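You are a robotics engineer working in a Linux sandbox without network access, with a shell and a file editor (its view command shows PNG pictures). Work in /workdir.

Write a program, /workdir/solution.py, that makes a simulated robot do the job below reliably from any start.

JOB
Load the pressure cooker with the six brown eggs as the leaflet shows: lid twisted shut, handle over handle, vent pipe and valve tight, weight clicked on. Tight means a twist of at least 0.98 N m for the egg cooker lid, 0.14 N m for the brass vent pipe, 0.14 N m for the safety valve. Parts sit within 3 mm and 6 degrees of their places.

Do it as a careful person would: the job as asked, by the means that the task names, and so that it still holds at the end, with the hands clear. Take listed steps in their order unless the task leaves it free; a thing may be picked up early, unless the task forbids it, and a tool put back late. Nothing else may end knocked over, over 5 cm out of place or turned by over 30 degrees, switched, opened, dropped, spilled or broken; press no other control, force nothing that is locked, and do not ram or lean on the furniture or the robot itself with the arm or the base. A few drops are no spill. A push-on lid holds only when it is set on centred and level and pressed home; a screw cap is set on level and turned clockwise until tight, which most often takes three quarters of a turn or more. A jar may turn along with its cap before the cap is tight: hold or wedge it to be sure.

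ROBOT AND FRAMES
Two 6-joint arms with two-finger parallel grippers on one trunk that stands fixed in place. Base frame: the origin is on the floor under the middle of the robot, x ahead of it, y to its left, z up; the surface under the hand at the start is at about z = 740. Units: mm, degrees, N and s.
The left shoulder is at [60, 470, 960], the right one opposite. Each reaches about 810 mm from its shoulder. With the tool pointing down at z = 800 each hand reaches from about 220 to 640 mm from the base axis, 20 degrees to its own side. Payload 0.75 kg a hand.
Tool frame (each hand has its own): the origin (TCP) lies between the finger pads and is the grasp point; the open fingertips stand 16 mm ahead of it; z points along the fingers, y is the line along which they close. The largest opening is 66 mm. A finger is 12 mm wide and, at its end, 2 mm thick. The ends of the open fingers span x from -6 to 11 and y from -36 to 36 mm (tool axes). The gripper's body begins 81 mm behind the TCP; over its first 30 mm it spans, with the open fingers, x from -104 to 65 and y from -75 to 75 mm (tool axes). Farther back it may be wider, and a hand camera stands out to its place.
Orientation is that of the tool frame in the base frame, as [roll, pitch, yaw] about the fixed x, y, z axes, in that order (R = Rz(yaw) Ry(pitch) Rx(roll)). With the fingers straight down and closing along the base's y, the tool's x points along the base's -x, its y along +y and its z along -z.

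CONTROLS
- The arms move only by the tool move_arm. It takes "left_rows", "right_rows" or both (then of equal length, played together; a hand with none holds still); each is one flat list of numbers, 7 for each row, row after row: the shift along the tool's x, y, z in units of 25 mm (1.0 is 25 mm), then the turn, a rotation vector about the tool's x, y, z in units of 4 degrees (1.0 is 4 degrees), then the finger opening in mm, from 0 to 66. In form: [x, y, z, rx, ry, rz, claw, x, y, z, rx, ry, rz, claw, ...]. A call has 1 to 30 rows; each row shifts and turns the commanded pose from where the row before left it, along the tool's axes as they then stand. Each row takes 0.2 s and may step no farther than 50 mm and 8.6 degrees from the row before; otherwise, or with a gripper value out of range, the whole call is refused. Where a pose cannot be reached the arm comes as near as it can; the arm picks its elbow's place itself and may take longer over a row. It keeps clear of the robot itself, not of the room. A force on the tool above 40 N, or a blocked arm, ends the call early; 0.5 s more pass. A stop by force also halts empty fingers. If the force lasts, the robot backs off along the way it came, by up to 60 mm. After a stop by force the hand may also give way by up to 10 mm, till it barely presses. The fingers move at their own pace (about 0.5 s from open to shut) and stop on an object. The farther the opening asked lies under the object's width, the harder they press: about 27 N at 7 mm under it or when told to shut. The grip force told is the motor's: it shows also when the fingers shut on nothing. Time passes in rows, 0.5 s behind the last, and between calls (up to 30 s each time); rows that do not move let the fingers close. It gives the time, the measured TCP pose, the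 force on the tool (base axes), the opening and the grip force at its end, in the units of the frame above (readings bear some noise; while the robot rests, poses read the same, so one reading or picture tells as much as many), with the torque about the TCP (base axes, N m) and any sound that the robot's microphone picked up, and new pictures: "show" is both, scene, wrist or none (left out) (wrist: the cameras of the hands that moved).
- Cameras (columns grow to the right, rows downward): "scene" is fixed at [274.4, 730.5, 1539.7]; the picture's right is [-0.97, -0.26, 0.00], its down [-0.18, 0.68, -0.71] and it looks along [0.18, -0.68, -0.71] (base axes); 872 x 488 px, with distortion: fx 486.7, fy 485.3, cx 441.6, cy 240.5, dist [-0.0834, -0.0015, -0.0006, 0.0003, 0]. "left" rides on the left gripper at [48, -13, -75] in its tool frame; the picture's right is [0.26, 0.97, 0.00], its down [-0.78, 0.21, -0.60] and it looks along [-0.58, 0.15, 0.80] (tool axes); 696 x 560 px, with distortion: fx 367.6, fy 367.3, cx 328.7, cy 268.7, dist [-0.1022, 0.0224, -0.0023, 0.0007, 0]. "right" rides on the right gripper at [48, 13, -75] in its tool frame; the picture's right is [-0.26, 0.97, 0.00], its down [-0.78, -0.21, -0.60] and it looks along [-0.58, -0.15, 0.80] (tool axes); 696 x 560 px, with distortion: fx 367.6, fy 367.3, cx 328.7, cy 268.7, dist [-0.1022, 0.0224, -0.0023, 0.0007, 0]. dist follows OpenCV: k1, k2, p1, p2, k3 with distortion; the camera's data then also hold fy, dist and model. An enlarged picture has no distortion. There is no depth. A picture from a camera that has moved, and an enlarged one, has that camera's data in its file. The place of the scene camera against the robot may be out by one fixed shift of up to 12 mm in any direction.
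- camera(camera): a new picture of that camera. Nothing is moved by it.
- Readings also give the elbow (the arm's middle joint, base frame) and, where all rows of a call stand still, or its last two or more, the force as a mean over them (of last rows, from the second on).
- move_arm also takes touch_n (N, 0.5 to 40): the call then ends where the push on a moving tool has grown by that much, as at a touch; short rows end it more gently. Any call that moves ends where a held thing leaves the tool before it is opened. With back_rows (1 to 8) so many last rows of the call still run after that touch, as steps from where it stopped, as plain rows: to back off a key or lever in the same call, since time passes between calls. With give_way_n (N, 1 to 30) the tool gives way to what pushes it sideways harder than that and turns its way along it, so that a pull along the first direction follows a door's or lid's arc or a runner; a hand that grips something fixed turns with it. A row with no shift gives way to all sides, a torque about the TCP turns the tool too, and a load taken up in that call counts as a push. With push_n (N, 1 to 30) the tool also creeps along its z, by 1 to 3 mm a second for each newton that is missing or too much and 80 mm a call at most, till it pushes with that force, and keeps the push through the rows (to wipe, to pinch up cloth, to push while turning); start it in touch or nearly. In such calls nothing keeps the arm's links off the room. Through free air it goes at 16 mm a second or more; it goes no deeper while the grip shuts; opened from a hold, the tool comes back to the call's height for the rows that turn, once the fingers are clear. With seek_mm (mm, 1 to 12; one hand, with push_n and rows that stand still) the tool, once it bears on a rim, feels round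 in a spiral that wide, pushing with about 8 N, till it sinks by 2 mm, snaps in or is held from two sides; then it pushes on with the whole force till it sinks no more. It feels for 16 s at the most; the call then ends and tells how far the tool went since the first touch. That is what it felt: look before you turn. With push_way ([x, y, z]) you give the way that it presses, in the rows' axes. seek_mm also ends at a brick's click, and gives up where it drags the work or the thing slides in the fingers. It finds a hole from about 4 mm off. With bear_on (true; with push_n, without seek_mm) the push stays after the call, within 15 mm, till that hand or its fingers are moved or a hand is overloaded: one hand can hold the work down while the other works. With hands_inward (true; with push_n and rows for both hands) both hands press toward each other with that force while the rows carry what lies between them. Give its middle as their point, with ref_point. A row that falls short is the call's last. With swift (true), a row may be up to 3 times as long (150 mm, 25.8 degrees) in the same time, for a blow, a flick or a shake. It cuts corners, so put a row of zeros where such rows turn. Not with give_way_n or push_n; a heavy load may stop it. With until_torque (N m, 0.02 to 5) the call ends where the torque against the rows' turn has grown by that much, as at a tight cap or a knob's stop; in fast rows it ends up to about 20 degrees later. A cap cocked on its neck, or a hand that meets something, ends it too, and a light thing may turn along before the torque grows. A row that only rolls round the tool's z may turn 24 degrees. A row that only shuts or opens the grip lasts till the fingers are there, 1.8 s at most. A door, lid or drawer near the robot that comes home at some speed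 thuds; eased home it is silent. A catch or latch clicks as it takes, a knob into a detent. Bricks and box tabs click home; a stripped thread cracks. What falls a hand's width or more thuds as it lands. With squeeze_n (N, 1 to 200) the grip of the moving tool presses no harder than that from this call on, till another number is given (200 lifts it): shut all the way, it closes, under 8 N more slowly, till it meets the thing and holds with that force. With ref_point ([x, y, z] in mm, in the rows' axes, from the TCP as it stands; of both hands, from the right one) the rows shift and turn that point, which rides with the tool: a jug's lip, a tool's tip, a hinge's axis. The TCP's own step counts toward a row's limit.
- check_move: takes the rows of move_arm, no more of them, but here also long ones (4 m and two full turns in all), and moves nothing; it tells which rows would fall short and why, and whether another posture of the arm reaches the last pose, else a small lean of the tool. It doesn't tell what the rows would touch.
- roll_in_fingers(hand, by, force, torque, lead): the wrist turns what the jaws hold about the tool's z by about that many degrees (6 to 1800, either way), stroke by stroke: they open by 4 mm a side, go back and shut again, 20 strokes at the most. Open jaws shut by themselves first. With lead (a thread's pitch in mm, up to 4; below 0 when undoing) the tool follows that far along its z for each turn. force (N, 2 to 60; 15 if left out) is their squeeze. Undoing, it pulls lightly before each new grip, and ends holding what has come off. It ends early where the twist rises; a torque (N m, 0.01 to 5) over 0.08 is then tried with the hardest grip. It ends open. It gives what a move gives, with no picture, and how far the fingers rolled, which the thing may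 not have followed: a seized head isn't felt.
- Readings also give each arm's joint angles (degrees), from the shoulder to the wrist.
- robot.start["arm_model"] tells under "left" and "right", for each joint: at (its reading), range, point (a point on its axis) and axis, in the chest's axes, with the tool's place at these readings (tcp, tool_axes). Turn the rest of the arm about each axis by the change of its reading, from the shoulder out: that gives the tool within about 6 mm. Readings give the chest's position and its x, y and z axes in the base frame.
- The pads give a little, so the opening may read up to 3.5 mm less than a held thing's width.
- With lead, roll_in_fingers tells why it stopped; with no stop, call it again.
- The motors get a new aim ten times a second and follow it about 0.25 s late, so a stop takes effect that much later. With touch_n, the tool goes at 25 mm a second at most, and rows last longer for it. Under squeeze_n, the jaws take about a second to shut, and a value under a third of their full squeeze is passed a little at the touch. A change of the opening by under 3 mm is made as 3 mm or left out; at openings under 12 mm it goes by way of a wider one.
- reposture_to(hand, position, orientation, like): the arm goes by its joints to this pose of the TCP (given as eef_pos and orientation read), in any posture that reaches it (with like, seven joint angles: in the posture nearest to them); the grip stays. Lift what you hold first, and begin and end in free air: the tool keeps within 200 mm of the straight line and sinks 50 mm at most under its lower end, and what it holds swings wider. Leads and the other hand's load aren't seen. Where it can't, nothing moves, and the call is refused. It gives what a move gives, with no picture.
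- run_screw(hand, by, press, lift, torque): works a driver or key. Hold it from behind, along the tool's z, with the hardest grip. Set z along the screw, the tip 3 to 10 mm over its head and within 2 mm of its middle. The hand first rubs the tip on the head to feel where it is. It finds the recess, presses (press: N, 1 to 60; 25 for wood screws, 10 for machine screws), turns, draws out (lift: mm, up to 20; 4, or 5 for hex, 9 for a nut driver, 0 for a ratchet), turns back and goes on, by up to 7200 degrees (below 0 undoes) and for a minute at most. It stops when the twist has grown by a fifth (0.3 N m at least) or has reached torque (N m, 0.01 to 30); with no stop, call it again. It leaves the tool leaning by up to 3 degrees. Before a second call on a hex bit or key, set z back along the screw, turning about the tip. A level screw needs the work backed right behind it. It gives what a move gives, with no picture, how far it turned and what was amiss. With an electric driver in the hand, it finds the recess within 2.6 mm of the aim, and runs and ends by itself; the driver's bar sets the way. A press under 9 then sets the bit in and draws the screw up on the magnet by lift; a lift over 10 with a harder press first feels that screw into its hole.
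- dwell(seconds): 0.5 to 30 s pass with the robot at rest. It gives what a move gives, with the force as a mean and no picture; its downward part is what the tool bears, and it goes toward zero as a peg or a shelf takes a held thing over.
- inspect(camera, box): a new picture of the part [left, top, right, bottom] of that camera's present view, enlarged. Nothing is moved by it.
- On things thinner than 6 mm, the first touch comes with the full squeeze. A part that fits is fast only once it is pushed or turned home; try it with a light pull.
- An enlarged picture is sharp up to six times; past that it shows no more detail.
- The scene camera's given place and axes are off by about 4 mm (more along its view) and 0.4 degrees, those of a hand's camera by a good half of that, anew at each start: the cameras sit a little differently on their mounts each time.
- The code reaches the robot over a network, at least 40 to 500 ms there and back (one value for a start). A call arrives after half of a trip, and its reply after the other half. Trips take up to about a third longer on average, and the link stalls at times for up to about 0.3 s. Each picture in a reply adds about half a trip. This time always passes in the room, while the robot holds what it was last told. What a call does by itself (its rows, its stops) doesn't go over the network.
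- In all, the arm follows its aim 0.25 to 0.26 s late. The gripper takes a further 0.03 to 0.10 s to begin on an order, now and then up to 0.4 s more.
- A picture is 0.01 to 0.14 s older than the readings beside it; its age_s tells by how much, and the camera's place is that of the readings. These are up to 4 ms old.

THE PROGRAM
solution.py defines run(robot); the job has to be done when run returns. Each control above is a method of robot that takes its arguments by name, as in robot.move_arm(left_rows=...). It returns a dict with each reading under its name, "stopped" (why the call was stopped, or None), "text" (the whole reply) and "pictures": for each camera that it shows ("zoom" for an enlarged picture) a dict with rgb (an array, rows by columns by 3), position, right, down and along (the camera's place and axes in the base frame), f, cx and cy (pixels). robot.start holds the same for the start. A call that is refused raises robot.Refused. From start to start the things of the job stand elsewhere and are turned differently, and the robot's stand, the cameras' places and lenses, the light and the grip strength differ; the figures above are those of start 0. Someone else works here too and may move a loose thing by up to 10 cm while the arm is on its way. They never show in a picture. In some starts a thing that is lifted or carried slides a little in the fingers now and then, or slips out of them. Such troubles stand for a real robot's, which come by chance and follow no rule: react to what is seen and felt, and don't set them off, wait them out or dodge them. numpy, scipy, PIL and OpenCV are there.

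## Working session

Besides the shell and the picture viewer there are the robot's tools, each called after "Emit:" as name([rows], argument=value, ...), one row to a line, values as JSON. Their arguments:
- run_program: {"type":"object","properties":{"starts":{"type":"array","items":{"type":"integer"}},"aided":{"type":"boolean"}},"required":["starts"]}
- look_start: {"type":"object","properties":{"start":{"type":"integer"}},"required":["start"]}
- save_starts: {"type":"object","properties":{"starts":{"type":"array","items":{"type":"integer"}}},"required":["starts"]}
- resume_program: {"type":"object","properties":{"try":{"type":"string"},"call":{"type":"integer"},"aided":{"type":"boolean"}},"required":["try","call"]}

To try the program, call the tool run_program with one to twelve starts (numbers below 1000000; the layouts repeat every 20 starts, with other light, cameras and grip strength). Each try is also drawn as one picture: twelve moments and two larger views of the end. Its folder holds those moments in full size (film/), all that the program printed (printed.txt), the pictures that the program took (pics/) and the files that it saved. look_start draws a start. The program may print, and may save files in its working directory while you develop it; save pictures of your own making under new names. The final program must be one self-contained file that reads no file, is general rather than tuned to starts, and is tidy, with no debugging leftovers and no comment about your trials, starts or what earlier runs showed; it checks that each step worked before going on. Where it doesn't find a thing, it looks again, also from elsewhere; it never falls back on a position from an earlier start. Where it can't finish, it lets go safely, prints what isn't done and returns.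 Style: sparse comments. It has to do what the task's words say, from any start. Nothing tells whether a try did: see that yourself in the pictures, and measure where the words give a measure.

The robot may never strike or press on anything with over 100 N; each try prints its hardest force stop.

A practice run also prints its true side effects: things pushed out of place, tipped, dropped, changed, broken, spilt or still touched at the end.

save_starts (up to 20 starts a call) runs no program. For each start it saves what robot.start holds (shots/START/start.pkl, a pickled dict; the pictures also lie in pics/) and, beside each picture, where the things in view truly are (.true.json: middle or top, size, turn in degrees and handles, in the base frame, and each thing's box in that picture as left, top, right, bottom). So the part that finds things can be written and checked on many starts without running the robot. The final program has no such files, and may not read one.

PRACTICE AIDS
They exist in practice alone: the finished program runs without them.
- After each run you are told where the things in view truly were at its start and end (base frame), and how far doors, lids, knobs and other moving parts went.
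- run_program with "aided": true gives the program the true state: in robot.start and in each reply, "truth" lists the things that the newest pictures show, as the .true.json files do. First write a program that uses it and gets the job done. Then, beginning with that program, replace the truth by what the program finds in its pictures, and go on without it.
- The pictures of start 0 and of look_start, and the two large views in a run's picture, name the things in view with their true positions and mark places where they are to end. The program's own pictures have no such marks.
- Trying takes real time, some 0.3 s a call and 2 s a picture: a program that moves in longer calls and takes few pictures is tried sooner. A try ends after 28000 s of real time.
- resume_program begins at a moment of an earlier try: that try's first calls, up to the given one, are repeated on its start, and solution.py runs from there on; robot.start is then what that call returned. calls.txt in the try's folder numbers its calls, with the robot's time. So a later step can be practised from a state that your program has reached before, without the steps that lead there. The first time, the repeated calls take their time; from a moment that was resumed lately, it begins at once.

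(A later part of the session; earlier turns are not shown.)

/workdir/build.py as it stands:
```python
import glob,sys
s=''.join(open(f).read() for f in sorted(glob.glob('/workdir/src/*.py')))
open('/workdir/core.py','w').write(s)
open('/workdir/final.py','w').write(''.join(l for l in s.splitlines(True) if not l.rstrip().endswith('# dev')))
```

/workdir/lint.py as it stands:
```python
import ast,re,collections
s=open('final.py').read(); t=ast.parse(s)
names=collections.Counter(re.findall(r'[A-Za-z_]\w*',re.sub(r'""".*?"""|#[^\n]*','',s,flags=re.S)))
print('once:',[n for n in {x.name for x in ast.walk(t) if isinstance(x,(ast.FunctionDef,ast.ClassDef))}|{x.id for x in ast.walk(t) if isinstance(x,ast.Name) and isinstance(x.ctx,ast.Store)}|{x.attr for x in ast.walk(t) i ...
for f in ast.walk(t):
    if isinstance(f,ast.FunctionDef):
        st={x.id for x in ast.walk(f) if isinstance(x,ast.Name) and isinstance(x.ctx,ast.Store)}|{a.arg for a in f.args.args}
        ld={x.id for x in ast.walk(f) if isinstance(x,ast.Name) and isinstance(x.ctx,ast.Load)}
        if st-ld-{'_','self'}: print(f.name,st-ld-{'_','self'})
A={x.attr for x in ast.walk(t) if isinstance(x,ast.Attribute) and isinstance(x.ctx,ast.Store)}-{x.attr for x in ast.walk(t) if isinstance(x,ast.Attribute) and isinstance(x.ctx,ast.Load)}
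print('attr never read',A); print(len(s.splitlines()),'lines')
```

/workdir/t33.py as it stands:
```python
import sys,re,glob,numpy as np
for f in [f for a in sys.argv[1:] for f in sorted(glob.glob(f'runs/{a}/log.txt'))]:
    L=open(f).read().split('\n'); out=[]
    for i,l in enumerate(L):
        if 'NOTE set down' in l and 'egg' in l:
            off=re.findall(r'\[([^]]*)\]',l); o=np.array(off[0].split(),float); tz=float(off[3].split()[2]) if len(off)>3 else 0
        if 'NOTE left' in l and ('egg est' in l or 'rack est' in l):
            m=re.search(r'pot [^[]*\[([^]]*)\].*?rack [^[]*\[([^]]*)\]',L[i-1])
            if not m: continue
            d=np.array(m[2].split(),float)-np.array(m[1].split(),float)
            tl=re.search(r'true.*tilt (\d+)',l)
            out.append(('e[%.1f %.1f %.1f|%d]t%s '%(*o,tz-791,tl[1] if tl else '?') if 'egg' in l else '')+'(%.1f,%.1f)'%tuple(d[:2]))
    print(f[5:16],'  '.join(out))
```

```bash
cd /workdir; cat src/f_cell.py
```

```text
# ---------------------------------------------------------------- looking and handling

class Cell:
    """Both arms and the parts, with what every step needs: looking, reaching, gripping."""

    # x, y (towards the arm's own side), z, yaw and lean of the hand; the first four are always taken
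    VIEWS = [(330, 290, 1060, 0, 0), (370, 150, 1050, -35, 8), (450, 250, 1020, -75, 10), (440, 230, 1020, 70, -10),
             (460, 280, 1050, 0, 0), (350, 400, 1030, 0, 0), (350, 160, 1030, 0, 0), (480, 400, 1030, -40, 0),
             (400, 330, 980, 30, -10), (380, 100, 1040, -60, 5)]

    def __init__(self, robot):
        self.robot, self.world = robot, World()
        world = self.world
        self.left, self.right = Arm(robot, 'left', world), Arm(robot, 'right', world)
        self.pot = Thing(world, 'pot', POT, period=360)
        self.lid = Thing(world, 'lid', LID, period=360, width=27.5, heft=3)
        self.rack = Thing(world, 'rack', RACK, period=60, width=21, heft=1.2)
        self.eggs = [Thing(world, 'egg', EGG, 33, tint=RED, width=42, squeeze=8, heft=0.6) for _ in range(6)]
        self.pipe = Thing(world, 'vent pipe', PIPE, STAND_TOP, tint=YELLOW, width=22.5)
        self.valve = Thing(world, 'safety valve', VALVE, STAND_TOP, 60, RED, width=23.5)
        self.weight = Thing(world, 'weight', WEIGHT, tint=BLACK, width=27, heft=0.7)
        self.parts = [self.pot, self.lid, self.rack, *self.eggs, self.pipe, self.valve, self.weight]
        for part in (self.pipe, self.valve):
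            part.stand = Thing(world, 'stand', STAND)
        self.view, self.lost = None, []

    # ------------------------------------------------------------ looking

    def look(self, arm):
        """Takes a picture and refines all that it shows. Returns the things seen."""
        self.view = arm.picture()
        things = sorted(self.world.present(), key=lambda thing: (not thing.carried, -thing.radius))
        for thing in things:
            thing.disturb(0.1 * thing.carried)
        return [thing for thing in things if thing.watched and self.world.track(arm, thing, self.view)]

    def sees(self, arm, thing=None):
        """Looks, and tells whether the thing or a large part in it shows. The hand's load has to."""
        for _ in range(2):
            seen = self.look(arm)
            if not arm.load or arm.load in seen:
                return any(other is thing or other.holder is thing and other.radius > 50 for other in seen)
        raise Mishap(f'the {arm.load.name} does not sit well in the hand')

    def scan(self, arm, thing, around, reach, least=0.67):
        """Searches the last picture. For a small thing, the patches of its colour are enlarged."""
        covered = self.lid.holder is self.pot and thing in (self.pot, self.lid)
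        if covered and self.world.search(arm, [self.lid], self.view, around, reach, riding=True):
            return True
        if not thing.tint:
            return bool(self.world.search(arm, [thing], self.view, around, reach))
        camera, spots = arm.camera, []
        others = [other for other in self.world.present() if other is not thing and not other.carried]
        for ray in self.view.patches(thing.tint, 1.5 * thing.radius / norm(around - camera[:3, 3]))[:30]:
            line = apply(camera, np.arange(50, 700, 2)[:, None] * ray / norm(ray))
            heights = np.array([line[:, 2] - BOARD] + [other.distance(line) for other in others])
            hit = (heights.min(0) < 1).argmax()
            under, spot = heights[:, hit].argmin(), line[max(0, hit - int(thing.width / 4))]
            taken = under and others[under - 1] is not thing.stand and others[under - 1].radius < 50
            if hit and within_table(spot) and span(spot - around) < reach and not taken:
                spots.append(spot)
        found = any(self.world.tumbled(arm, thing, arm.enlargement(spot), spot, least) for spot in spots[:3])
        if found:
            self.look_across(arm, thing)
        return found

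    def look_across(self, arm, thing):
        """What leans towards a camera looks much like what leans away. A view from the side decides."""
        spot, outward = apply(thing.pose, thing.waist), bearing(thing.place - arm.shoulder)
        ray = spot - arm.camera[:3, 3]
        side = outward + wrap(bearing(ray) + 90 - outward, 180)
        self.watch(arm, spot, side, *((170, 1000) if thing.footed else (45, spot[2] + 115)))
        self.view = arm.picture()
        if thing.footed:
            self.world.tumbled(arm, thing, arm.enlargement(spot), spot, 0.62)
            return
        twins = [thing.pose, turned(thing.pose, thing.place, 180 * ray / norm(ray))]
        twins, merits = [pose @ frame(axes=rot([0, flip, 0])) for pose in twins for flip in (0, 180)], []
        for pose in twins:
            thing.put(pose, 4, 8, 4, 8)
            merits.append(self.world.best_fit(arm, thing, self.view).merit() - (pose[2, 2] < -0.4))
        print('twins', np.round(merits, 2).tolist(), [pose[:3, 2].round(2).tolist() for pose in twins])  # dev
        thing.put(twins[np.argmax(merits)], 4, 8, 4, 8)
        self.world.track(arm, thing, self.view)

    def view_from(self, arm, number):
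        x, y, z, yaw, lean = self.VIEWS[number]
        self.travel(arm, down([x, y * arm.hand, z], yaw * arm.hand, lean))

    def survey(self):
        self.park(self.left)
        for arm, kinds in ((self.right, [[self.rack], [self.pot], self.eggs]),
                           (self.left, [[self.lid], [self.valve], [self.weight], [self.pipe]])):
            for number in range(len(self.VIEWS)):
                if number >= 4 and all(thing.base is not None for kind in kinds for thing in kind):
                    break
                self.view_from(arm, number)
                self.look(arm)
                for kind in kinds:
                    missing = [thing for thing in kind if thing.base is None]
                    if missing and not self.world.search(arm, missing, self.view, arm.place, 400) and number >= 3:
                        self.scan(arm, missing[0], np.r_[arm.place[:2], BOARD], 400)
            self.park(arm)
        missing = [part.name for part in self.parts if part.base is None]
        if missing:
            raise Trouble('not found: ' + ', '.join(missing))
        self.eggs.sort(key=lambda egg: -span(egg.place - self.right.shoulder))
        for part in self.parts:
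            part.home = self.footing(part)

    def find(self, arm, thing):
        """Looks at a thing. If it is not where it was, looks around for it and returns False."""
        before = thing.place
        if self.sees(arm, thing):
            return norm(thing.place - before) < 12
        if not self.scan(arm, thing, before, 135):
            self.hunt(arm, thing, before)
        return False

    def hunt(self, arm, thing, around):
        outward = bearing(around - arm.shoulder)
        for yaw, back in ((0, 50), (70, 50), (-70, 50), (0, 150), (140, 40), (-140, 40), (0, -40)):
            self.travel(arm, arm.near(down([*(around - back * heading(outward + yaw))[:2], 1010], outward + yaw)))
            if self.sees(arm, thing) or self.scan(arm, thing, around, 180):
                return
        for number in range(len(self.VIEWS)):
            self.view_from(arm, number)
            if self.sees(arm, thing) or self.scan(arm, thing, around, 400, 0.58):
                return
        raise Trouble(f'the {thing.name} cannot be found')

    # ------------------------------------------------------------ getting there

    def travel(self, arm, pose, speed=40.0):
        """Goes up, over everything, and down to `pose`."""
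        top = max([BOARD] + [thing.heights()[1] for thing in self.world.present() if not thing.carried])
        height = top + 20 - min((arm.bulk(arm.gap) @ end[2, :3]).min() for end in (arm.pose, pose))
        if span(pose[:3, 3] - arm.place) > 12 or norm(between(arm.pose, pose)[3:]) > 8:
            arm.rise(height - arm.place[2], 0.6 * speed)
            if pose[2, 3] < height:
                arm.go(arm.near(moved(pose, (height - pose[2, 3]) * UP)), speed)
        arm.go(pose, speed)

    def bring(self, arm, pose, target, speed):
        """Travels to `pose()`, which depends on the target's place, until the target is seen there."""
        for _ in range(4):
            self.travel(arm, arm.near(pose()), speed)
            if self.find(arm, target):
                return
        raise Mishap(f'the {target.name} does not stay in place')

    def park(self, arm):
        pose = down([260, 400 * arm.hand, 1060], 0)
        if norm(between(arm.pose, pose)) > 15:
            arm.rise(980 - arm.place[2])
            arm.go(pose)

    def watch(self, arm, place, yaw, away=290, height=1020):
        """Brings a free hand to where its camera overlooks `place` along `yaw`."""
        arm.opening = 66.0
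        self.travel(arm, arm.near(down([*(place - away * heading(yaw))[:2], height], yaw, 10)))

    def room(self, arm, pose, gap, thing, lift):
        """How far the hand stays from everything else on its way to `pose`; -inf if out of reach."""
        stops = [pose] + [standoff(pose, back) for back in (45, 85) if tilt(pose) > STEEP]
        if any(arm.posture(stop, 8) is None for stop in stops) or arm.posture(moved(pose, lift * UP), 4) is None:
            return -np.inf
        bulk = arm.bulk(gap)
        points = np.vstack([apply(stop, bulk) + rise * UP for stop in stops
                            for rise in (range(0, 121, 20) if stop is stops[-1] or arm.load else (0, 10))])
        rooms = [other.distance(points).min() for other in self.world.present()
                 if other not in (thing, thing.stand) and not other.carried]
        return min(apply(pose, bulk[bulk[:, 2] < -40])[:, 2].min() - BOARD, *rooms)

    def choose(self, arm, thing, grips, gap, lift):
        """The first of the grips (poses relative to the thing) that is in reach and has room."""
        rooms = []
        for grip in grips:
            rooms.append(self.room(arm, self.footing(thing) @ grip, gap, thing, lift))
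            if rooms[-1] > 6:
                break
        if max(rooms) < -2:
            raise Mishap(f'there is no way to take the {thing.name}')
        return grips[np.argmax(rooms)]

    def in_pot(self, thing):
        """Whether the thing is in the pot, or on or over it."""
        return span(thing.place - self.pot.place) < POT_MOUTH

    @staticmethod
    def footing(thing):
        """Level axes at the thing; for a fallen one at its waist, with x towards its top."""
        if thing.fallen:
            return flat(apply(thing.pose, thing.waist), bearing(thing.pose[:3, 2]) * (slant(thing.pose) < 160))
        return flat(thing.place, thing.yaw if thing.period else 0)

    # ------------------------------------------------------------ gripping

    def reach(self, arm, thing, grips, gap, lift):
        """Brings the open fingers round a thing, looking at it on the way down."""
        fallen = thing.fallen

        def hand(back):
            return standoff(self.footing(thing) @ grip, back)

        for _ in range(5):
            if thing.fallen != fallen:
                break
            grip = self.choose(arm, thing, grips, gap, lift)
            arm.opening = 66.0
            self.travel(arm, arm.near(hand(85)))
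            if not self.find(arm, thing) or thing.fallen != fallen:
                continue
            arm.opening = gap
            arm.go(hand(45), 20)
            if not self.find(arm, thing):
                continue
            if arm.lower(hand(0)) or arm.place[2] < hand(0)[2, 3] + 2.5:
                return hand(0)
            arm.rise(50)
            thing.disturb()
        raise Mishap(f'the hand does not get to the {thing.name}')

    def grasp(self, arm, thing, grips, width, lift):
        play = 6 if thing in self.eggs and self.in_pot(thing) else 16
        pose = self.reach(arm, thing, grips, min(66, width + play), lift)
        if thing in self.eggs:
            arm.settle(pose, 0.8)
        arm.shut(thing.squeeze)
        if abs(arm.gap - width) > 4:
            thing.disturb()
            if thing.tint and not thing.holder:
                self.lose(arm, thing)
            raise Mishap(f'the grip on the {thing.name} missed')

    def pick(self, arm, thing, grips, lift):
        self.grasp(arm, thing, grips, thing.width, lift)
        if not (self.in_pot(thing) or thing.fallen):
            thing.home = self.footing(thing)
            if thing.stand:
                thing.stand.put(thing.home, 1.5, 0)
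        thing.put(thing.pose, 1.5, 2, 1.5, 1.5, arm)
        arm.take(thing)
        self.note('gripped', thing)  # dev
        if tilt(arm.pose) > STEEP:
            arm.rise(12, 6)
            arm.go(arm.near(standoff(arm.pose, 70)), 12)
        else:
            arm.rise(lift, 12)
        self.sees(arm)
        self.note('lifted', thing)  # dev

    def release(self, arm, opening, onto=None, shift=1.5, turn=2.0, rise=1.5, lean=0.3):
        """Opens the hand on a thing that has been set down."""
        thing = arm.load
        thing.put(flat(thing.place, thing.yaw), shift, turn, rise, lean, onto)
        arm.unload()
        arm.opening = float(opening)
        arm.relax(3)
        self.opened(arm, opening)  # dev

    # ------------------------------------------------------------ putting things right

    def lose(self, arm, thing):
        """Notes a thing that has to be looked for, somewhere under the place where it last was."""
        if thing.tint or span(thing.place - self.pot.place) > 40:
            thing.put(flat([*thing.place[:2], BOARD + thing.rest], thing.yaw), 4, 4, 2, 2)
        else:
            seat = LID_SEAT if thing is self.lid else FLOOR
            thing.put(flat(self.pot.place + seat * UP, thing.yaw), 5, 4, 5, 3, self.pot)
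        thing.shown = not thing.tint
        self.lost.append((arm, thing))

    def home(self, thing):
        return thing.stand.place if thing.stand in self.world.present() else thing.home[:3, 3]

    def set_home(self, arm):
        """Lowers the load upright onto the place it first came from."""
        thing = arm.load
        first = bearing(-(thing.home @ inverse(thing.local))[:3, 0])

        def hand(height, yaw):
            return arm.carrying(self.home(thing) + height * UP, yaw)

        for yaw in sorted(first + np.arange(-180, 180, 15), key=lambda yaw: abs(yaw - first)):
            if self.room(arm, hand(0, yaw), thing.width + 16, thing, 60) > 2:
                break
        else:
            raise Mishap(f'there is no room to put the {thing.name} back')
        self.travel(arm, arm.near(hand(55, yaw)), 20)
        for _ in range(3):
            self.look(arm)
            arm.go(hand(28, yaw), 8)
            self.look(arm)
            self.note('over home', thing)  # dev
            if arm.lower(hand(13, yaw)):
                arm.settle(hand(12, yaw))
                arm.lower(hand(0, yaw), 6, 3)
            self.note(f'home {thing.place - self.home(thing)}', thing)  # dev
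            if not thing.stand or thing.place[2] < self.home(thing)[2] + STUD / 2:
                return

    def give_up(self, arm):
        if arm.load:
            self.lose(arm, arm.load)
            arm.unload()

    def let_go(self, arm):
        self.give_up(arm)
        arm.relax()
        arm.fingers(min(66, max(arm.gap + 16, 36)), 3)
        arm.rise(min(60, 1000 - arm.place[2]), 10)
        arm.opening = 66.0

    def recover(self):
        """Leaves both hands empty and clear of the work."""
        for arm in self.world.arms:
            if arm.load and not arm.holding:
                self.give_up(arm)
        for arm in (self.right, self.left):
            try:
                if arm.load:
                    self.set_home(arm)
            except Mishap:
                with suppress(Mishap):
                    arm.lower(moved(arm.pose, (BOARD - arm.load.heights()[0]) * UP))
            self.let_go(arm)
            self.park(arm)

    def retrieve(self):
        """Finds what got lost, and stands up what has fallen."""
        for _ in range(5):
            while self.lost:
                arm, thing = self.lost[-1]
                self.hunt(arm, thing, thing.place)
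                thing.shown = True
                self.lost.pop()
                self.note('found', thing)  # dev
                if not thing.fallen:
                    self.park(arm)
            for thing in self.parts:
                if thing.fallen:
                    self.stand_up(self.right if thing in self.eggs else self.left, thing)
                    break
            else:
                return
        raise Mishap('a part stays on its side')

    def stand_up(self, arm, thing):
        """Takes a fallen thing home upright, or else lays it on a clear place from where that can be done."""
        angle, footing = slant(thing.pose), self.footing(thing)

        def grip(lean, flip=0):
            return down([0, 0, 0], 180, lean) @ flat([0, 0, 0.17 * thing.width - 17.5], flip) @ frame([-3, 0, 0])

        def free(pose):
            return self.room(arm, pose, thing.width + 16, thing, 60) > 5

        leans = sorted(range(-45, 56, 5), key=lambda lean: abs(lean - min(angle / 2 + 5, 50)))
        takes = [(flat([0, 0, 0], turn), grip(lean, flip)) for flip in (0, 180) for lean in leans
                 for turn in range(0, 360, 360 if angle < 160 else 45)]
        takes = [(turn, held) for turn, held in takes if free(footing @ turn @ held)]
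        upright = [flat(self.home(thing) + thing.waist, yaw) @ frame(axes=rot([0, -angle, 0]))
                   for yaw in range(0, 360, 20)]
        for (turn, held), goal in product(takes, upright):
            if free(goal @ held):
                print('stand up', angle, tilt(held), tilt(goal @ held))  # dev
                self.pick(arm, thing, [turn @ held], 50)
                self.set_home(arm)
                return self.let_go(arm)
        vacant = (self.rack if arm is self.right else self.lid).home[:3, 3] + thing.width / 2 * UP
        for yaw, offset in product((0, 20, -20, 40, -40, 60, -60), sorted(grid(50, 50), key=norm)):
            lying = flat(vacant + offset, bearing(arm.shoulder - vacant) + yaw)
            if all(free(lying @ flat([0, 0, 0], play) @ grip(50)) for play in (-20, 20)):
                for turn, held in takes:
                    goal = lying @ frame(axes=rot([0, 90 - angle, 0])) @ held
                    if free(goal):
                        print('lay down', angle, tilt(held), tilt(goal), lying[:3, 3], yaw)  # dev
                        self.pick(arm, thing, [turn @ held], 50)
                        self.travel(arm, moved(goal, 30 * UP), 20)
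                        arm.lower(goal, 8, 4)
                        return self.let_go(arm)
        raise Trouble(f'the fallen {thing.name} cannot be taken')
```

```bash
cd /workdir; python3 t33.py '059*' | tail -30; python3 build.py; python3 lint.py; awk 'length>120' final.py | head
```

```text
059_start72 (-0.4,-0.3)  e[0.1 0.5 -0.4|0]t0 (-0.3,-0.2)  e[-0.6 0.5 -1.1|0]t1 (-0.5,-0.4)  e[0.4 0.8 -0.4|0]t1 (-0.4,-0.2)
059_start73 (0.0,0.4)  e[-0.2 0.4 -1.1|0]t0 (-0.2,0.4)  e[0.1 0.1 -0.4|1]t1 (-0.1,0.2)  e[1.0 0.9 -1.1|0]t4 (0.1,0.5)  e[0.2 -0.0 -0.1|1]t2 (0.2,0.9)  e[-0.2 0.3 -1.3|0]t1 (0.4,1.1)  e[0.2 -0.8 -1.0|0]t1 (0.4,1.1)
059_start74 (-0.4,-1.2)  e[-0.2 0.2 -1.0|0]t0 (-0.5,-1.2)  e[-0.4 0.5 -0.8|0]t0 (-0.4,-1.2)
059_start75 (0.7,-0.1)  e[-0.7 -0.1 -0.4|0]t1 (0.5,-0.5)  e[-0.2 -0.1 -1.5|0]t0 (0.3,-0.9)  e[-0.1 0.3 -0.2|0]t1 (-0.9,-2.3)  e[-0.3 0.5 -0.3|1]t1 (-1.0,-2.1)  e[-0.8 0.0 -0.9|0]t0 (-1.1,-2.1)  e[-0.2 -0.3 -0.0|0]t3 (-1.1,-2.0)  (-0.3,0.4)
059_start76 (0.3,-1.0)  e[-0.8 -0.9 -0.1|1]t2 (0.1,-1.8)
059_start77 (-0.3,-0.1)  e[-0.3 -0.5 -0.5|0]t0 (-0.5,-0.6)  e[1.0 -0.1 -0.1|1]t1 (-0.2,-1.1)  e[0.1 -0.1 -0.8|0]t3 (0.0,-1.2)  e[-0.4 0.3 -0.4|0]t0 (0.0,-1.3)  e[-0.6 -0.6 -0.3|0]t2 (0.0,-1.3)  e[-0.1 0.1 -0.6|0]t1 (0.1,-1.3)
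once: ['run']
edges {'eye'}
attr never read set()
1920 lines
```

```bash
cd /workdir; cp final.py solution.py; cp -r src src_ctx13; head -20 solution.py
```

```text
"""Load the pressure cooker: rack, six eggs, lid, vent pipe, safety valve, weight.

The hand cameras fit edge models of the parts. One Kalman filter holds the parts'
poses together with the arms' joint offsets and camera mounts. Units: mm, degrees.
"""
from collections import namedtuple
from contextlib import suppress
from functools import partial
from itertools import product

import cv2
import numpy as np
from scipy.spatial import ConvexHull
from scipy.spatial.transform import Rotation

UP = np.array([0.0, 0.0, 1.0])
BOARD = 752.0
STEEP = 36.0
RED, YELLOW, BLACK = (1, -1, 0), (0, 1, -1), (-1, 0, 0.5)
```

Emit:
run_program(starts=[78,79,80,81,82,83,84,85,86,87,88,89])

```text
start 78: the program ran to its end; ended at 892 s after 615 calls; force stops 0; side effects: none; picture: runs/060_start78/film.png
truly, at the start (base frame, mm): egg rack middle [570.0, -275.0, 797.0], turned -90.0 degrees; brown egg middle [433.0, -270.0, 785.0], turned -90.0 degrees; brown egg middle [433.0, -335.0, 785.0], turned -90.0 degrees; brown egg middle [433.0, -400.0, 785.0], turned -90.0 degrees; brown egg middle [371.0, -270.0, 785.0], turned -90.0 degrees; brown egg middle [371.0, -335.0, 785.0], turned -90.0 degrees; brown egg middle [371.0, -400.0, 785.0], turned -90.0 degrees; egg cooker lid middle [502.0, 236.0, 779.0], turned -55.0 degrees; brass vent pipe middle [380.0, 370.0, 777.0], turned -90.0 degrees; safety valve middle [380.0, 305.0, 768.0], turned -90.0 degrees; whistle weight middle [380.0, 240.0, 770.0], turned -90.0 degrees; egg cooker pot middle [508.0, -51.0, 802.0], turned -50.0 degrees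; cooker parts board middle [500.0, -20.0, 754.0], turned -90.0 degrees
truly, at the end (base frame, mm): egg cooker lid middle [426.0, 28.0, 869.0], turned -10.0 degrees; safety valve middle [446.0, 143.0, 884.0], turned -3.0 degrees; whistle weight middle [436.0, 85.0, 910.0], turned -67.0 degrees

start 79: the program ran to its end; ended at 946 s after 609 calls; force stops 0; side effects: none; picture: runs/060_start79/film.png
truly, at the start (base frame, mm): egg rack middle [570.0, -275.0, 797.0], turned -90.0 degrees; brown egg middle [433.0, -270.0, 785.0], turned -90.0 degrees; brown egg middle [433.0, -335.0, 785.0], turned -90.0 degrees; brown egg middle [433.0, -400.0, 785.0], turned -90.0 degrees; brown egg middle [371.0, -270.0, 785.0], turned -90.0 degrees; brown egg middle [371.0, -335.0, 785.0], turned -90.0 degrees; brown egg middle [371.0, -400.0, 785.0], turned -90.0 degrees; egg cooker lid middle [502.0, 237.0, 779.0], turned -55.0 degrees; brass vent pipe middle [380.0, 370.0, 777.0], turned -90.0 degrees; safety valve middle [380.0, 305.0, 768.0], turned -90.0 degrees; whistle weight middle [380.0, 240.0, 770.0], turned -90.0 degrees; egg cooker pot middle [508.0, -51.0, 802.0], turned -50.0 degrees; cooker parts board middle [500.0, -20.0, 754.0], turned -90.0 degrees
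truly, at the end (base frame, mm): egg cooker lid middle [419.0, 31.0, 869.0], turned -12.0 degrees; brass vent pipe middle [431.0, 88.0, 893.0], turned -15.0 degrees; safety valve middle [443.0, 145.0, 884.0], turned -12.0 degrees; whistle weight middle [431.0, 88.0, 910.0], turned -71.0 degrees

start 80: the program ran to its end; ended at 839 s after 613 calls; force stops 0; side effects: none; picture: runs/060_start80/film.png
truly, at the start (base frame, mm): egg rack middle [570.0, -275.0, 797.0], turned -90.0 degrees; brown egg middle [433.0, -270.0, 785.0], turned -90.0 degrees; brown egg middle [433.0, -335.0, 785.0], turned -90.0 degrees; brown egg middle [433.0, -400.0, 785.0], turned -90.0 degrees; brown egg middle [371.0, -270.0, 785.0], turned -90.0 degrees; brown egg middle [371.0, -335.0, 785.0], turned -90.0 degrees; brown egg middle [371.0, -400.0, 785.0], turned -90.0 degrees; egg cooker lid middle [502.0, 237.0, 779.0], turned -55.0 degrees; brass vent pipe middle [380.0, 370.0, 777.0], turned -90.0 degrees; safety valve middle [380.0, 305.0, 768.0], turned -90.0 degrees; whistle weight middle [380.0, 240.0, 770.0], turned -90.0 degrees; egg cooker pot middle [508.0, -51.0, 802.0], turned -50.0 degrees; cooker parts board middle [500.0, -20.0, 754.0], turned -90.0 degrees
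truly, at the end (base frame, mm): egg cooker lid middle [424.0, 32.0, 869.0], turned -8.0 degrees; safety valve middle [441.0, 147.0, 884.0], turned -10.0 degrees; whistle weight middle [433.0, 90.0, 910.0], turned -69.0 degrees

start 81: the program ran to its end; ended at 966 s after 616 calls; force stops 0; side effects: none; picture: runs/060_start81/film.png
truly, at the start (base frame, mm): egg rack middle [570.0, -275.0, 797.0], turned -90.0 degrees; brown egg middle [433.0, -270.0, 785.0], turned -90.0 degrees; brown egg middle [433.0, -335.0, 785.0], turned -90.0 degrees; brown egg middle [433.0, -400.0, 785.0], turned -90.0 degrees; brown egg middle [371.0, -270.0, 785.0], turned -90.0 degrees; brown egg middle [371.0, -335.0, 785.0], turned -90.0 degrees; brown egg middle [371.0, -400.0, 785.0], turned -90.0 degrees; egg cooker lid middle [502.0, 236.0, 779.0], turned -55.0 degrees; brass vent pipe middle [380.0, 370.0, 777.0], turned -90.0 degrees; safety valve middle [380.0, 305.0, 768.0], turned -90.0 degrees; whistle weight middle [380.0, 240.0, 770.0], turned -90.0 degrees; egg cooker pot middle [508.0, -51.0, 802.0], turned -50.0 degrees; cooker parts board middle [500.0, -20.0, 754.0], turned -90.0 degrees
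truly, at the end (base frame, mm): egg cooker lid middle [428.0, 23.0, 869.0], turned -11.0 degrees; brass vent pipe middle [439.0, 81.0, 893.0], turned -11.0 degrees; safety valve middle [450.0, 138.0, 884.0], turned -2.0 degrees; whistle weight middle [439.0, 81.0, 910.0], turned -66.0 degrees

start 82: the program ran to its end; ended at 1125 s after 804 calls; force stops 0; side effects: none; picture: runs/060_start82/film.png
truly, at the start (base frame, mm): egg rack middle [570.0, -275.0, 797.0], turned -90.0 degrees; brown egg middle [433.0, -270.0, 785.0], turned -90.0 degrees; brown egg middle [433.0, -335.0, 785.0], turned -90.0 degrees; brown egg middle [433.0, -400.0, 785.0], turned -90.0 degrees; brown egg middle [371.0, -270.0, 785.0], turned -90.0 degrees; brown egg middle [371.0, -335.0, 785.0], turned -90.0 degrees; brown egg middle [371.0, -400.0, 785.0], turned -90.0 degrees; egg cooker lid middle [502.0, 236.0, 779.0], turned -55.0 degrees; brass vent pipe middle [380.0, 370.0, 777.0], turned -90.0 degrees; safety valve middle [380.0, 305.0, 768.0], turned -90.0 degrees; whistle weight middle [380.0, 240.0, 770.0], turned -90.0 degrees; egg cooker pot middle [508.0, -51.0, 802.0], turned -50.0 degrees; cooker parts board middle [500.0, -20.0, 754.0], turned -90.0 degrees
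truly, at the end (base frame, mm): brown egg middle [383.0, 95.0, 791.0], turned -16.0 degrees; egg cooker lid middle [431.0, 30.0, 869.0], turned -8.0 degrees; safety valve middle [448.0, 145.0, 884.0], turned 0.0 degrees; whistle weight middle [440.0, 88.0, 910.0], turned -66.0 degrees
Again: the load has been set right and needs another look
Again: the egg sits badly in the fingers
Again: the load has been set right and needs another look

start 83: the program ran to its end; ended at 889 s after 604 calls; force stops 0; side effects: none; picture: runs/060_start83/film.png
truly, at the start (base frame, mm): egg rack middle [570.0, -275.0, 797.0], turned -90.0 degrees; brown egg middle [433.0, -270.0, 785.0], turned -90.0 degrees; brown egg middle [433.0, -335.0, 785.0], turned -90.0 degrees; brown egg middle [433.0, -400.0, 785.0], turned -90.0 degrees; brown egg middle [371.0, -270.0, 785.0], turned -90.0 degrees; brown egg middle [371.0, -335.0, 785.0], turned -90.0 degrees; brown egg middle [371.0, -400.0, 785.0], turned -90.0 degrees; egg cooker lid middle [502.0, 236.0, 779.0], turned -55.0 degrees; brass vent pipe middle [380.0, 370.0, 777.0], turned -90.0 degrees; safety valve middle [380.0, 305.0, 768.0], turned -90.0 degrees; whistle weight middle [380.0, 240.0, 770.0], turned -90.0 degrees; egg cooker pot middle [508.0, -51.0, 802.0], turned -50.0 degrees; cooker parts board middle [500.0, -20.0, 754.0], turned -90.0 degrees
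truly, at the end (base frame, mm): egg cooker lid middle [430.0, 26.0, 869.0], turned -10.0 degrees; brass vent pipe middle [440.0, 84.0, 893.0], turned -9.0 degrees; safety valve middle [451.0, 141.0, 884.0], turned -9.0 degrees; whistle weight middle [440.0, 84.0, 910.0], turned -68.0 degrees

start 84: the program ran to its end; ended at 1103 s after 618 calls; force stops 0; side effects: none; picture: runs/060_start84/film.png
truly, at the start (base frame, mm): egg rack middle [570.0, -275.0, 797.0], turned -90.0 degrees; brown egg middle [433.0, -270.0, 785.0], turned -90.0 degrees; brown egg middle [433.0, -335.0, 785.0], turned -90.0 degrees; brown egg middle [433.0, -400.0, 785.0], turned -90.0 degrees; brown egg middle [371.0, -270.0, 785.0], turned -90.0 degrees; brown egg middle [371.0, -335.0, 785.0], turned -90.0 degrees; brown egg middle [371.0, -400.0, 785.0], turned -90.0 degrees; egg cooker lid middle [502.0, 236.0, 779.0], turned -55.0 degrees; brass vent pipe middle [380.0, 370.0, 777.0], turned -90.0 degrees; safety valve middle [380.0, 305.0, 768.0], turned -90.0 degrees; whistle weight middle [380.0, 240.0, 770.0], turned -90.0 degrees; egg cooker pot middle [508.0, -51.0, 802.0], turned -50.0 degrees; cooker parts board middle [500.0, -20.0, 754.0], turned -90.0 degrees
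truly, at the end (base frame, mm): egg cooker lid middle [418.0, 29.0, 869.0], turned -9.0 degrees; brass vent pipe middle [427.0, 87.0, 893.0], turned -24.0 degrees; safety valve middle [436.0, 144.0, 884.0], turned -5.0 degrees; whistle weight middle [427.0, 87.0, 910.0], turned -68.0 degrees

start 85: the program ran to its end; ended at 1008 s after 627 calls; force stops 0; side effects: none; picture: runs/060_start85/film.png
truly, at the start (base frame, mm): egg rack middle [570.0, -275.0, 797.0], turned -90.0 degrees; brown egg middle [433.0, -270.0, 785.0], turned -90.0 degrees; brown egg middle [433.0, -335.0, 785.0], turned -90.0 degrees; brown egg middle [433.0, -400.0, 785.0], turned -90.0 degrees; brown egg middle [371.0, -270.0, 785.0], turned -90.0 degrees; brown egg middle [371.0, -335.0, 785.0], turned -90.0 degrees; brown egg middle [371.0, -400.0, 785.0], turned -90.0 degrees; egg cooker lid middle [502.0, 237.0, 779.0], turned -55.0 degrees; brass vent pipe middle [380.0, 370.0, 777.0], turned -90.0 degrees; safety valve middle [380.0, 305.0, 768.0], turned -90.0 degrees; whistle weight middle [380.0, 240.0, 770.0], turned -90.0 degrees; egg cooker pot middle [508.0, -51.0, 802.0], turned -50.0 degrees; cooker parts board middle [500.0, -20.0, 754.0], turned -90.0 degrees
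truly, at the end (base frame, mm): egg cooker lid middle [428.0, 35.0, 869.0], turned -10.0 degrees; brass vent pipe middle [438.0, 93.0, 893.0], turned -11.0 degrees; safety valve middle [448.0, 150.0, 884.0], turned -9.0 degrees; whistle weight middle [438.0, 93.0, 910.0], turned -67.0 degrees

start 86: the program ran to its end; ended at 953 s after 715 calls; force stops 0; side effects: none; picture: runs/060_start86/film.png
truly, at the start (base frame, mm): egg rack middle [570.0, -275.0, 797.0], turned -90.0 degrees; brown egg middle [433.0, -270.0, 785.0], turned -90.0 degrees; brown egg middle [433.0, -335.0, 785.0], turned -90.0 degrees; brown egg middle [433.0, -400.0, 785.0], turned -90.0 degrees; brown egg middle [371.0, -270.0, 785.0], turned -90.0 degrees; brown egg middle [371.0, -335.0, 785.0], turned -90.0 degrees; brown egg middle [371.0, -400.0, 785.0], turned -90.0 degrees; egg cooker lid middle [502.0, 236.0, 779.0], turned -55.0 degrees; brass vent pipe middle [380.0, 370.0, 777.0], turned -90.0 degrees; safety valve middle [380.0, 305.0, 768.0], turned -90.0 degrees; whistle weight middle [380.0, 240.0, 770.0], turned -90.0 degrees; egg cooker pot middle [508.0, -51.0, 802.0], turned -50.0 degrees; cooker parts board middle [500.0, -20.0, 754.0], turned -90.0 degrees
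truly, at the end (base frame, mm): egg cooker lid middle [418.0, 39.0, 869.0], turned -7.0 degrees; safety valve middle [432.0, 154.0, 884.0], turned -3.0 degrees; whistle weight middle [425.0, 97.0, 910.0], turned -40.0 degrees
Again: the vent pipe slipped out
Again: the safety valve has turned in the fingers

start 87: the program ran to its end; ended at 986 s after 671 calls; force stops 0; side effects: none; picture: runs/060_start87/film.png
truly, at the start (base frame, mm): egg rack middle [570.0, -275.0, 797.0], turned -90.0 degrees; brown egg middle [433.0, -270.0, 785.0], turned -90.0 degrees; brown egg middle [433.0, -335.0, 785.0], turned -90.0 degrees; brown egg middle [433.0, -400.0, 785.0], turned -90.0 degrees; brown egg middle [371.0, -270.0, 785.0], turned -90.0 degrees; brown egg middle [371.0, -335.0, 785.0], turned -90.0 degrees; brown egg middle [371.0, -400.0, 785.0], turned -90.0 degrees; egg cooker lid middle [502.0, 236.0, 779.0], turned -55.0 degrees; brass vent pipe middle [380.0, 370.0, 777.0], turned -90.0 degrees; safety valve middle [380.0, 305.0, 768.0], turned -90.0 degrees; whistle weight middle [380.0, 240.0, 770.0], turned -90.0 degrees; egg cooker pot middle [508.0, -51.0, 802.0], turned -50.0 degrees; cooker parts board middle [500.0, -20.0, 754.0], turned -90.0 degrees
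truly, at the end (base frame, mm): egg cooker lid middle [432.0, 22.0, 869.0], turned -10.0 degrees; brass vent pipe middle [441.0, 80.0, 893.0], turned -6.0 degrees; safety valve middle [451.0, 137.0, 884.0], turned -1.0 degrees; whistle weight middle [441.0, 80.0, 910.0], turned -73.0 degrees
Again: the load has been set right and needs another look

start 88: the program ran to its end; ended at 844 s after 621 calls; force stops 0; side effects: none; picture: runs/060_start88/film.png
truly, at the start (base frame, mm): egg rack middle [570.0, -275.0, 797.0], turned -90.0 degrees; brown egg middle [433.0, -270.0, 785.0], turned -90.0 degrees; brown egg middle [433.0, -335.0, 785.0], turned -90.0 degrees; brown egg middle [433.0, -400.0, 785.0], turned -90.0 degrees; brown egg middle [371.0, -270.0, 785.0], turned -90.0 degrees; brown egg middle [371.0, -335.0, 785.0], turned -90.0 degrees; brown egg middle [371.0, -400.0, 785.0], turned -90.0 degrees; egg cooker lid middle [502.0, 236.0, 779.0], turned -55.0 degrees; brass vent pipe middle [380.0, 370.0, 777.0], turned -90.0 degrees; safety valve middle [380.0, 305.0, 768.0], turned -90.0 degrees; whistle weight middle [380.0, 240.0, 770.0], turned -90.0 degrees; egg cooker pot middle [508.0, -51.0, 802.0], turned -50.0 degrees; cooker parts board middle [500.0, -20.0, 754.0], turned -90.0 degrees
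truly, at the end (base frame, mm): egg cooker lid middle [422.0, 36.0, 869.0], turned -12.0 degrees; brass vent pipe middle [434.0, 93.0, 893.0], turned -13.0 degrees; safety valve middle [446.0, 150.0, 884.0], turned -13.0 degrees; whistle weight middle [434.0, 93.0, 910.0], turned -65.0 degrees

start 89: the program ran to its end; ended at 907 s after 629 calls; force stops 0; side effects: none; picture: runs/060_start89/film.png
truly, at the start (base frame, mm): egg rack middle [570.0, -275.0, 797.0], turned -90.0 degrees; brown egg middle [433.0, -270.0, 785.0], turned -90.0 degrees; brown egg middle [433.0, -335.0, 785.0], turned -90.0 degrees; brown egg middle [433.0, -400.0, 785.0], turned -90.0 degrees; brown egg middle [371.0, -270.0, 785.0], turned -90.0 degrees; brown egg middle [371.0, -335.0, 785.0], turned -90.0 degrees; brown egg middle [371.0, -400.0, 785.0], turned -90.0 degrees; egg cooker lid middle [502.0, 236.0, 779.0], turned -55.0 degrees; brass vent pipe middle [380.0, 370.0, 777.0], turned -90.0 degrees; safety valve middle [380.0, 305.0, 768.0], turned -90.0 degrees; whistle weight middle [380.0, 240.0, 770.0], turned -90.0 degrees; egg cooker pot middle [508.0, -51.0, 802.0], turned -50.0 degrees; cooker parts board middle [500.0, -20.0, 754.0], turned -90.0 degrees
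truly, at the end (base frame, mm): egg cooker lid middle [414.0, 30.0, 869.0], turned -8.0 degrees; safety valve middle [431.0, 145.0, 884.0], turned -4.0 degrees; whistle weight middle [423.0, 88.0, 910.0], turned -70.0 degrees
```

```bash
cd /workdir; cmp final.py solution.py && cp final.py fallback060.py; ls runs/060_start82; ls runs/060_start82/pics | wc -l; ls runs/060_start82/film; cat runs/060_start82/printed.txt; tail -5 runs/060_start82/calls.txt | cut -c1-200; cat mont.py
```

```text
calls.txt
film
film.png
pics
printed.txt
solution.py
296
00_0s.png
01_43s.png
02_87s.png
03_126s.png
04_182s.png
05_256s.png
06_393s.png
07_540s.png
08_669s.png
09_788s.png
10_969s.png
11_1125s.png
Again: the load has been set right and needs another look
Again: the egg sits badly in the fingers
Again: the load has been set right and needs another look
800 1118.9 s move_arm
801 1120.1 s move_arm
802 1120.9 s move_arm
803 1122.3 s move_arm
804 1125.3 s move_arm
import cv2,numpy as np,sys
def mont(files,out,cols=3,w=620):
    ims=[]
    for f in files:
        i=cv2.imread(f) if isinstance(f,str) else f
        i=cv2.resize(i,(w,int(round(w*i.shape[0]/i.shape[1]))),interpolation=cv2.INTER_AREA)
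        if isinstance(f,str): cv2.putText(i,f.split('/')[-1],(5,18),0,0.55,(0,255,255),2)
        ims.append(i)
    h=max(i.shape[0] for i in ims)
    ims=[np.pad(i,((0,h-i.shape[0]),(0,0),(0,0))) for i in ims]
    while len(ims)%cols: ims.append(ims[0]*0)
    cv2.imwrite(out,np.vstack([np.hstack(ims[r:r+cols]) for r in range(0,len(ims),cols)]))
if __name__=='__main__':
    mont(sys.argv[3:],'/workdir/pics/m.png',int(sys.argv[1]),int(sys.argv[2]))
```

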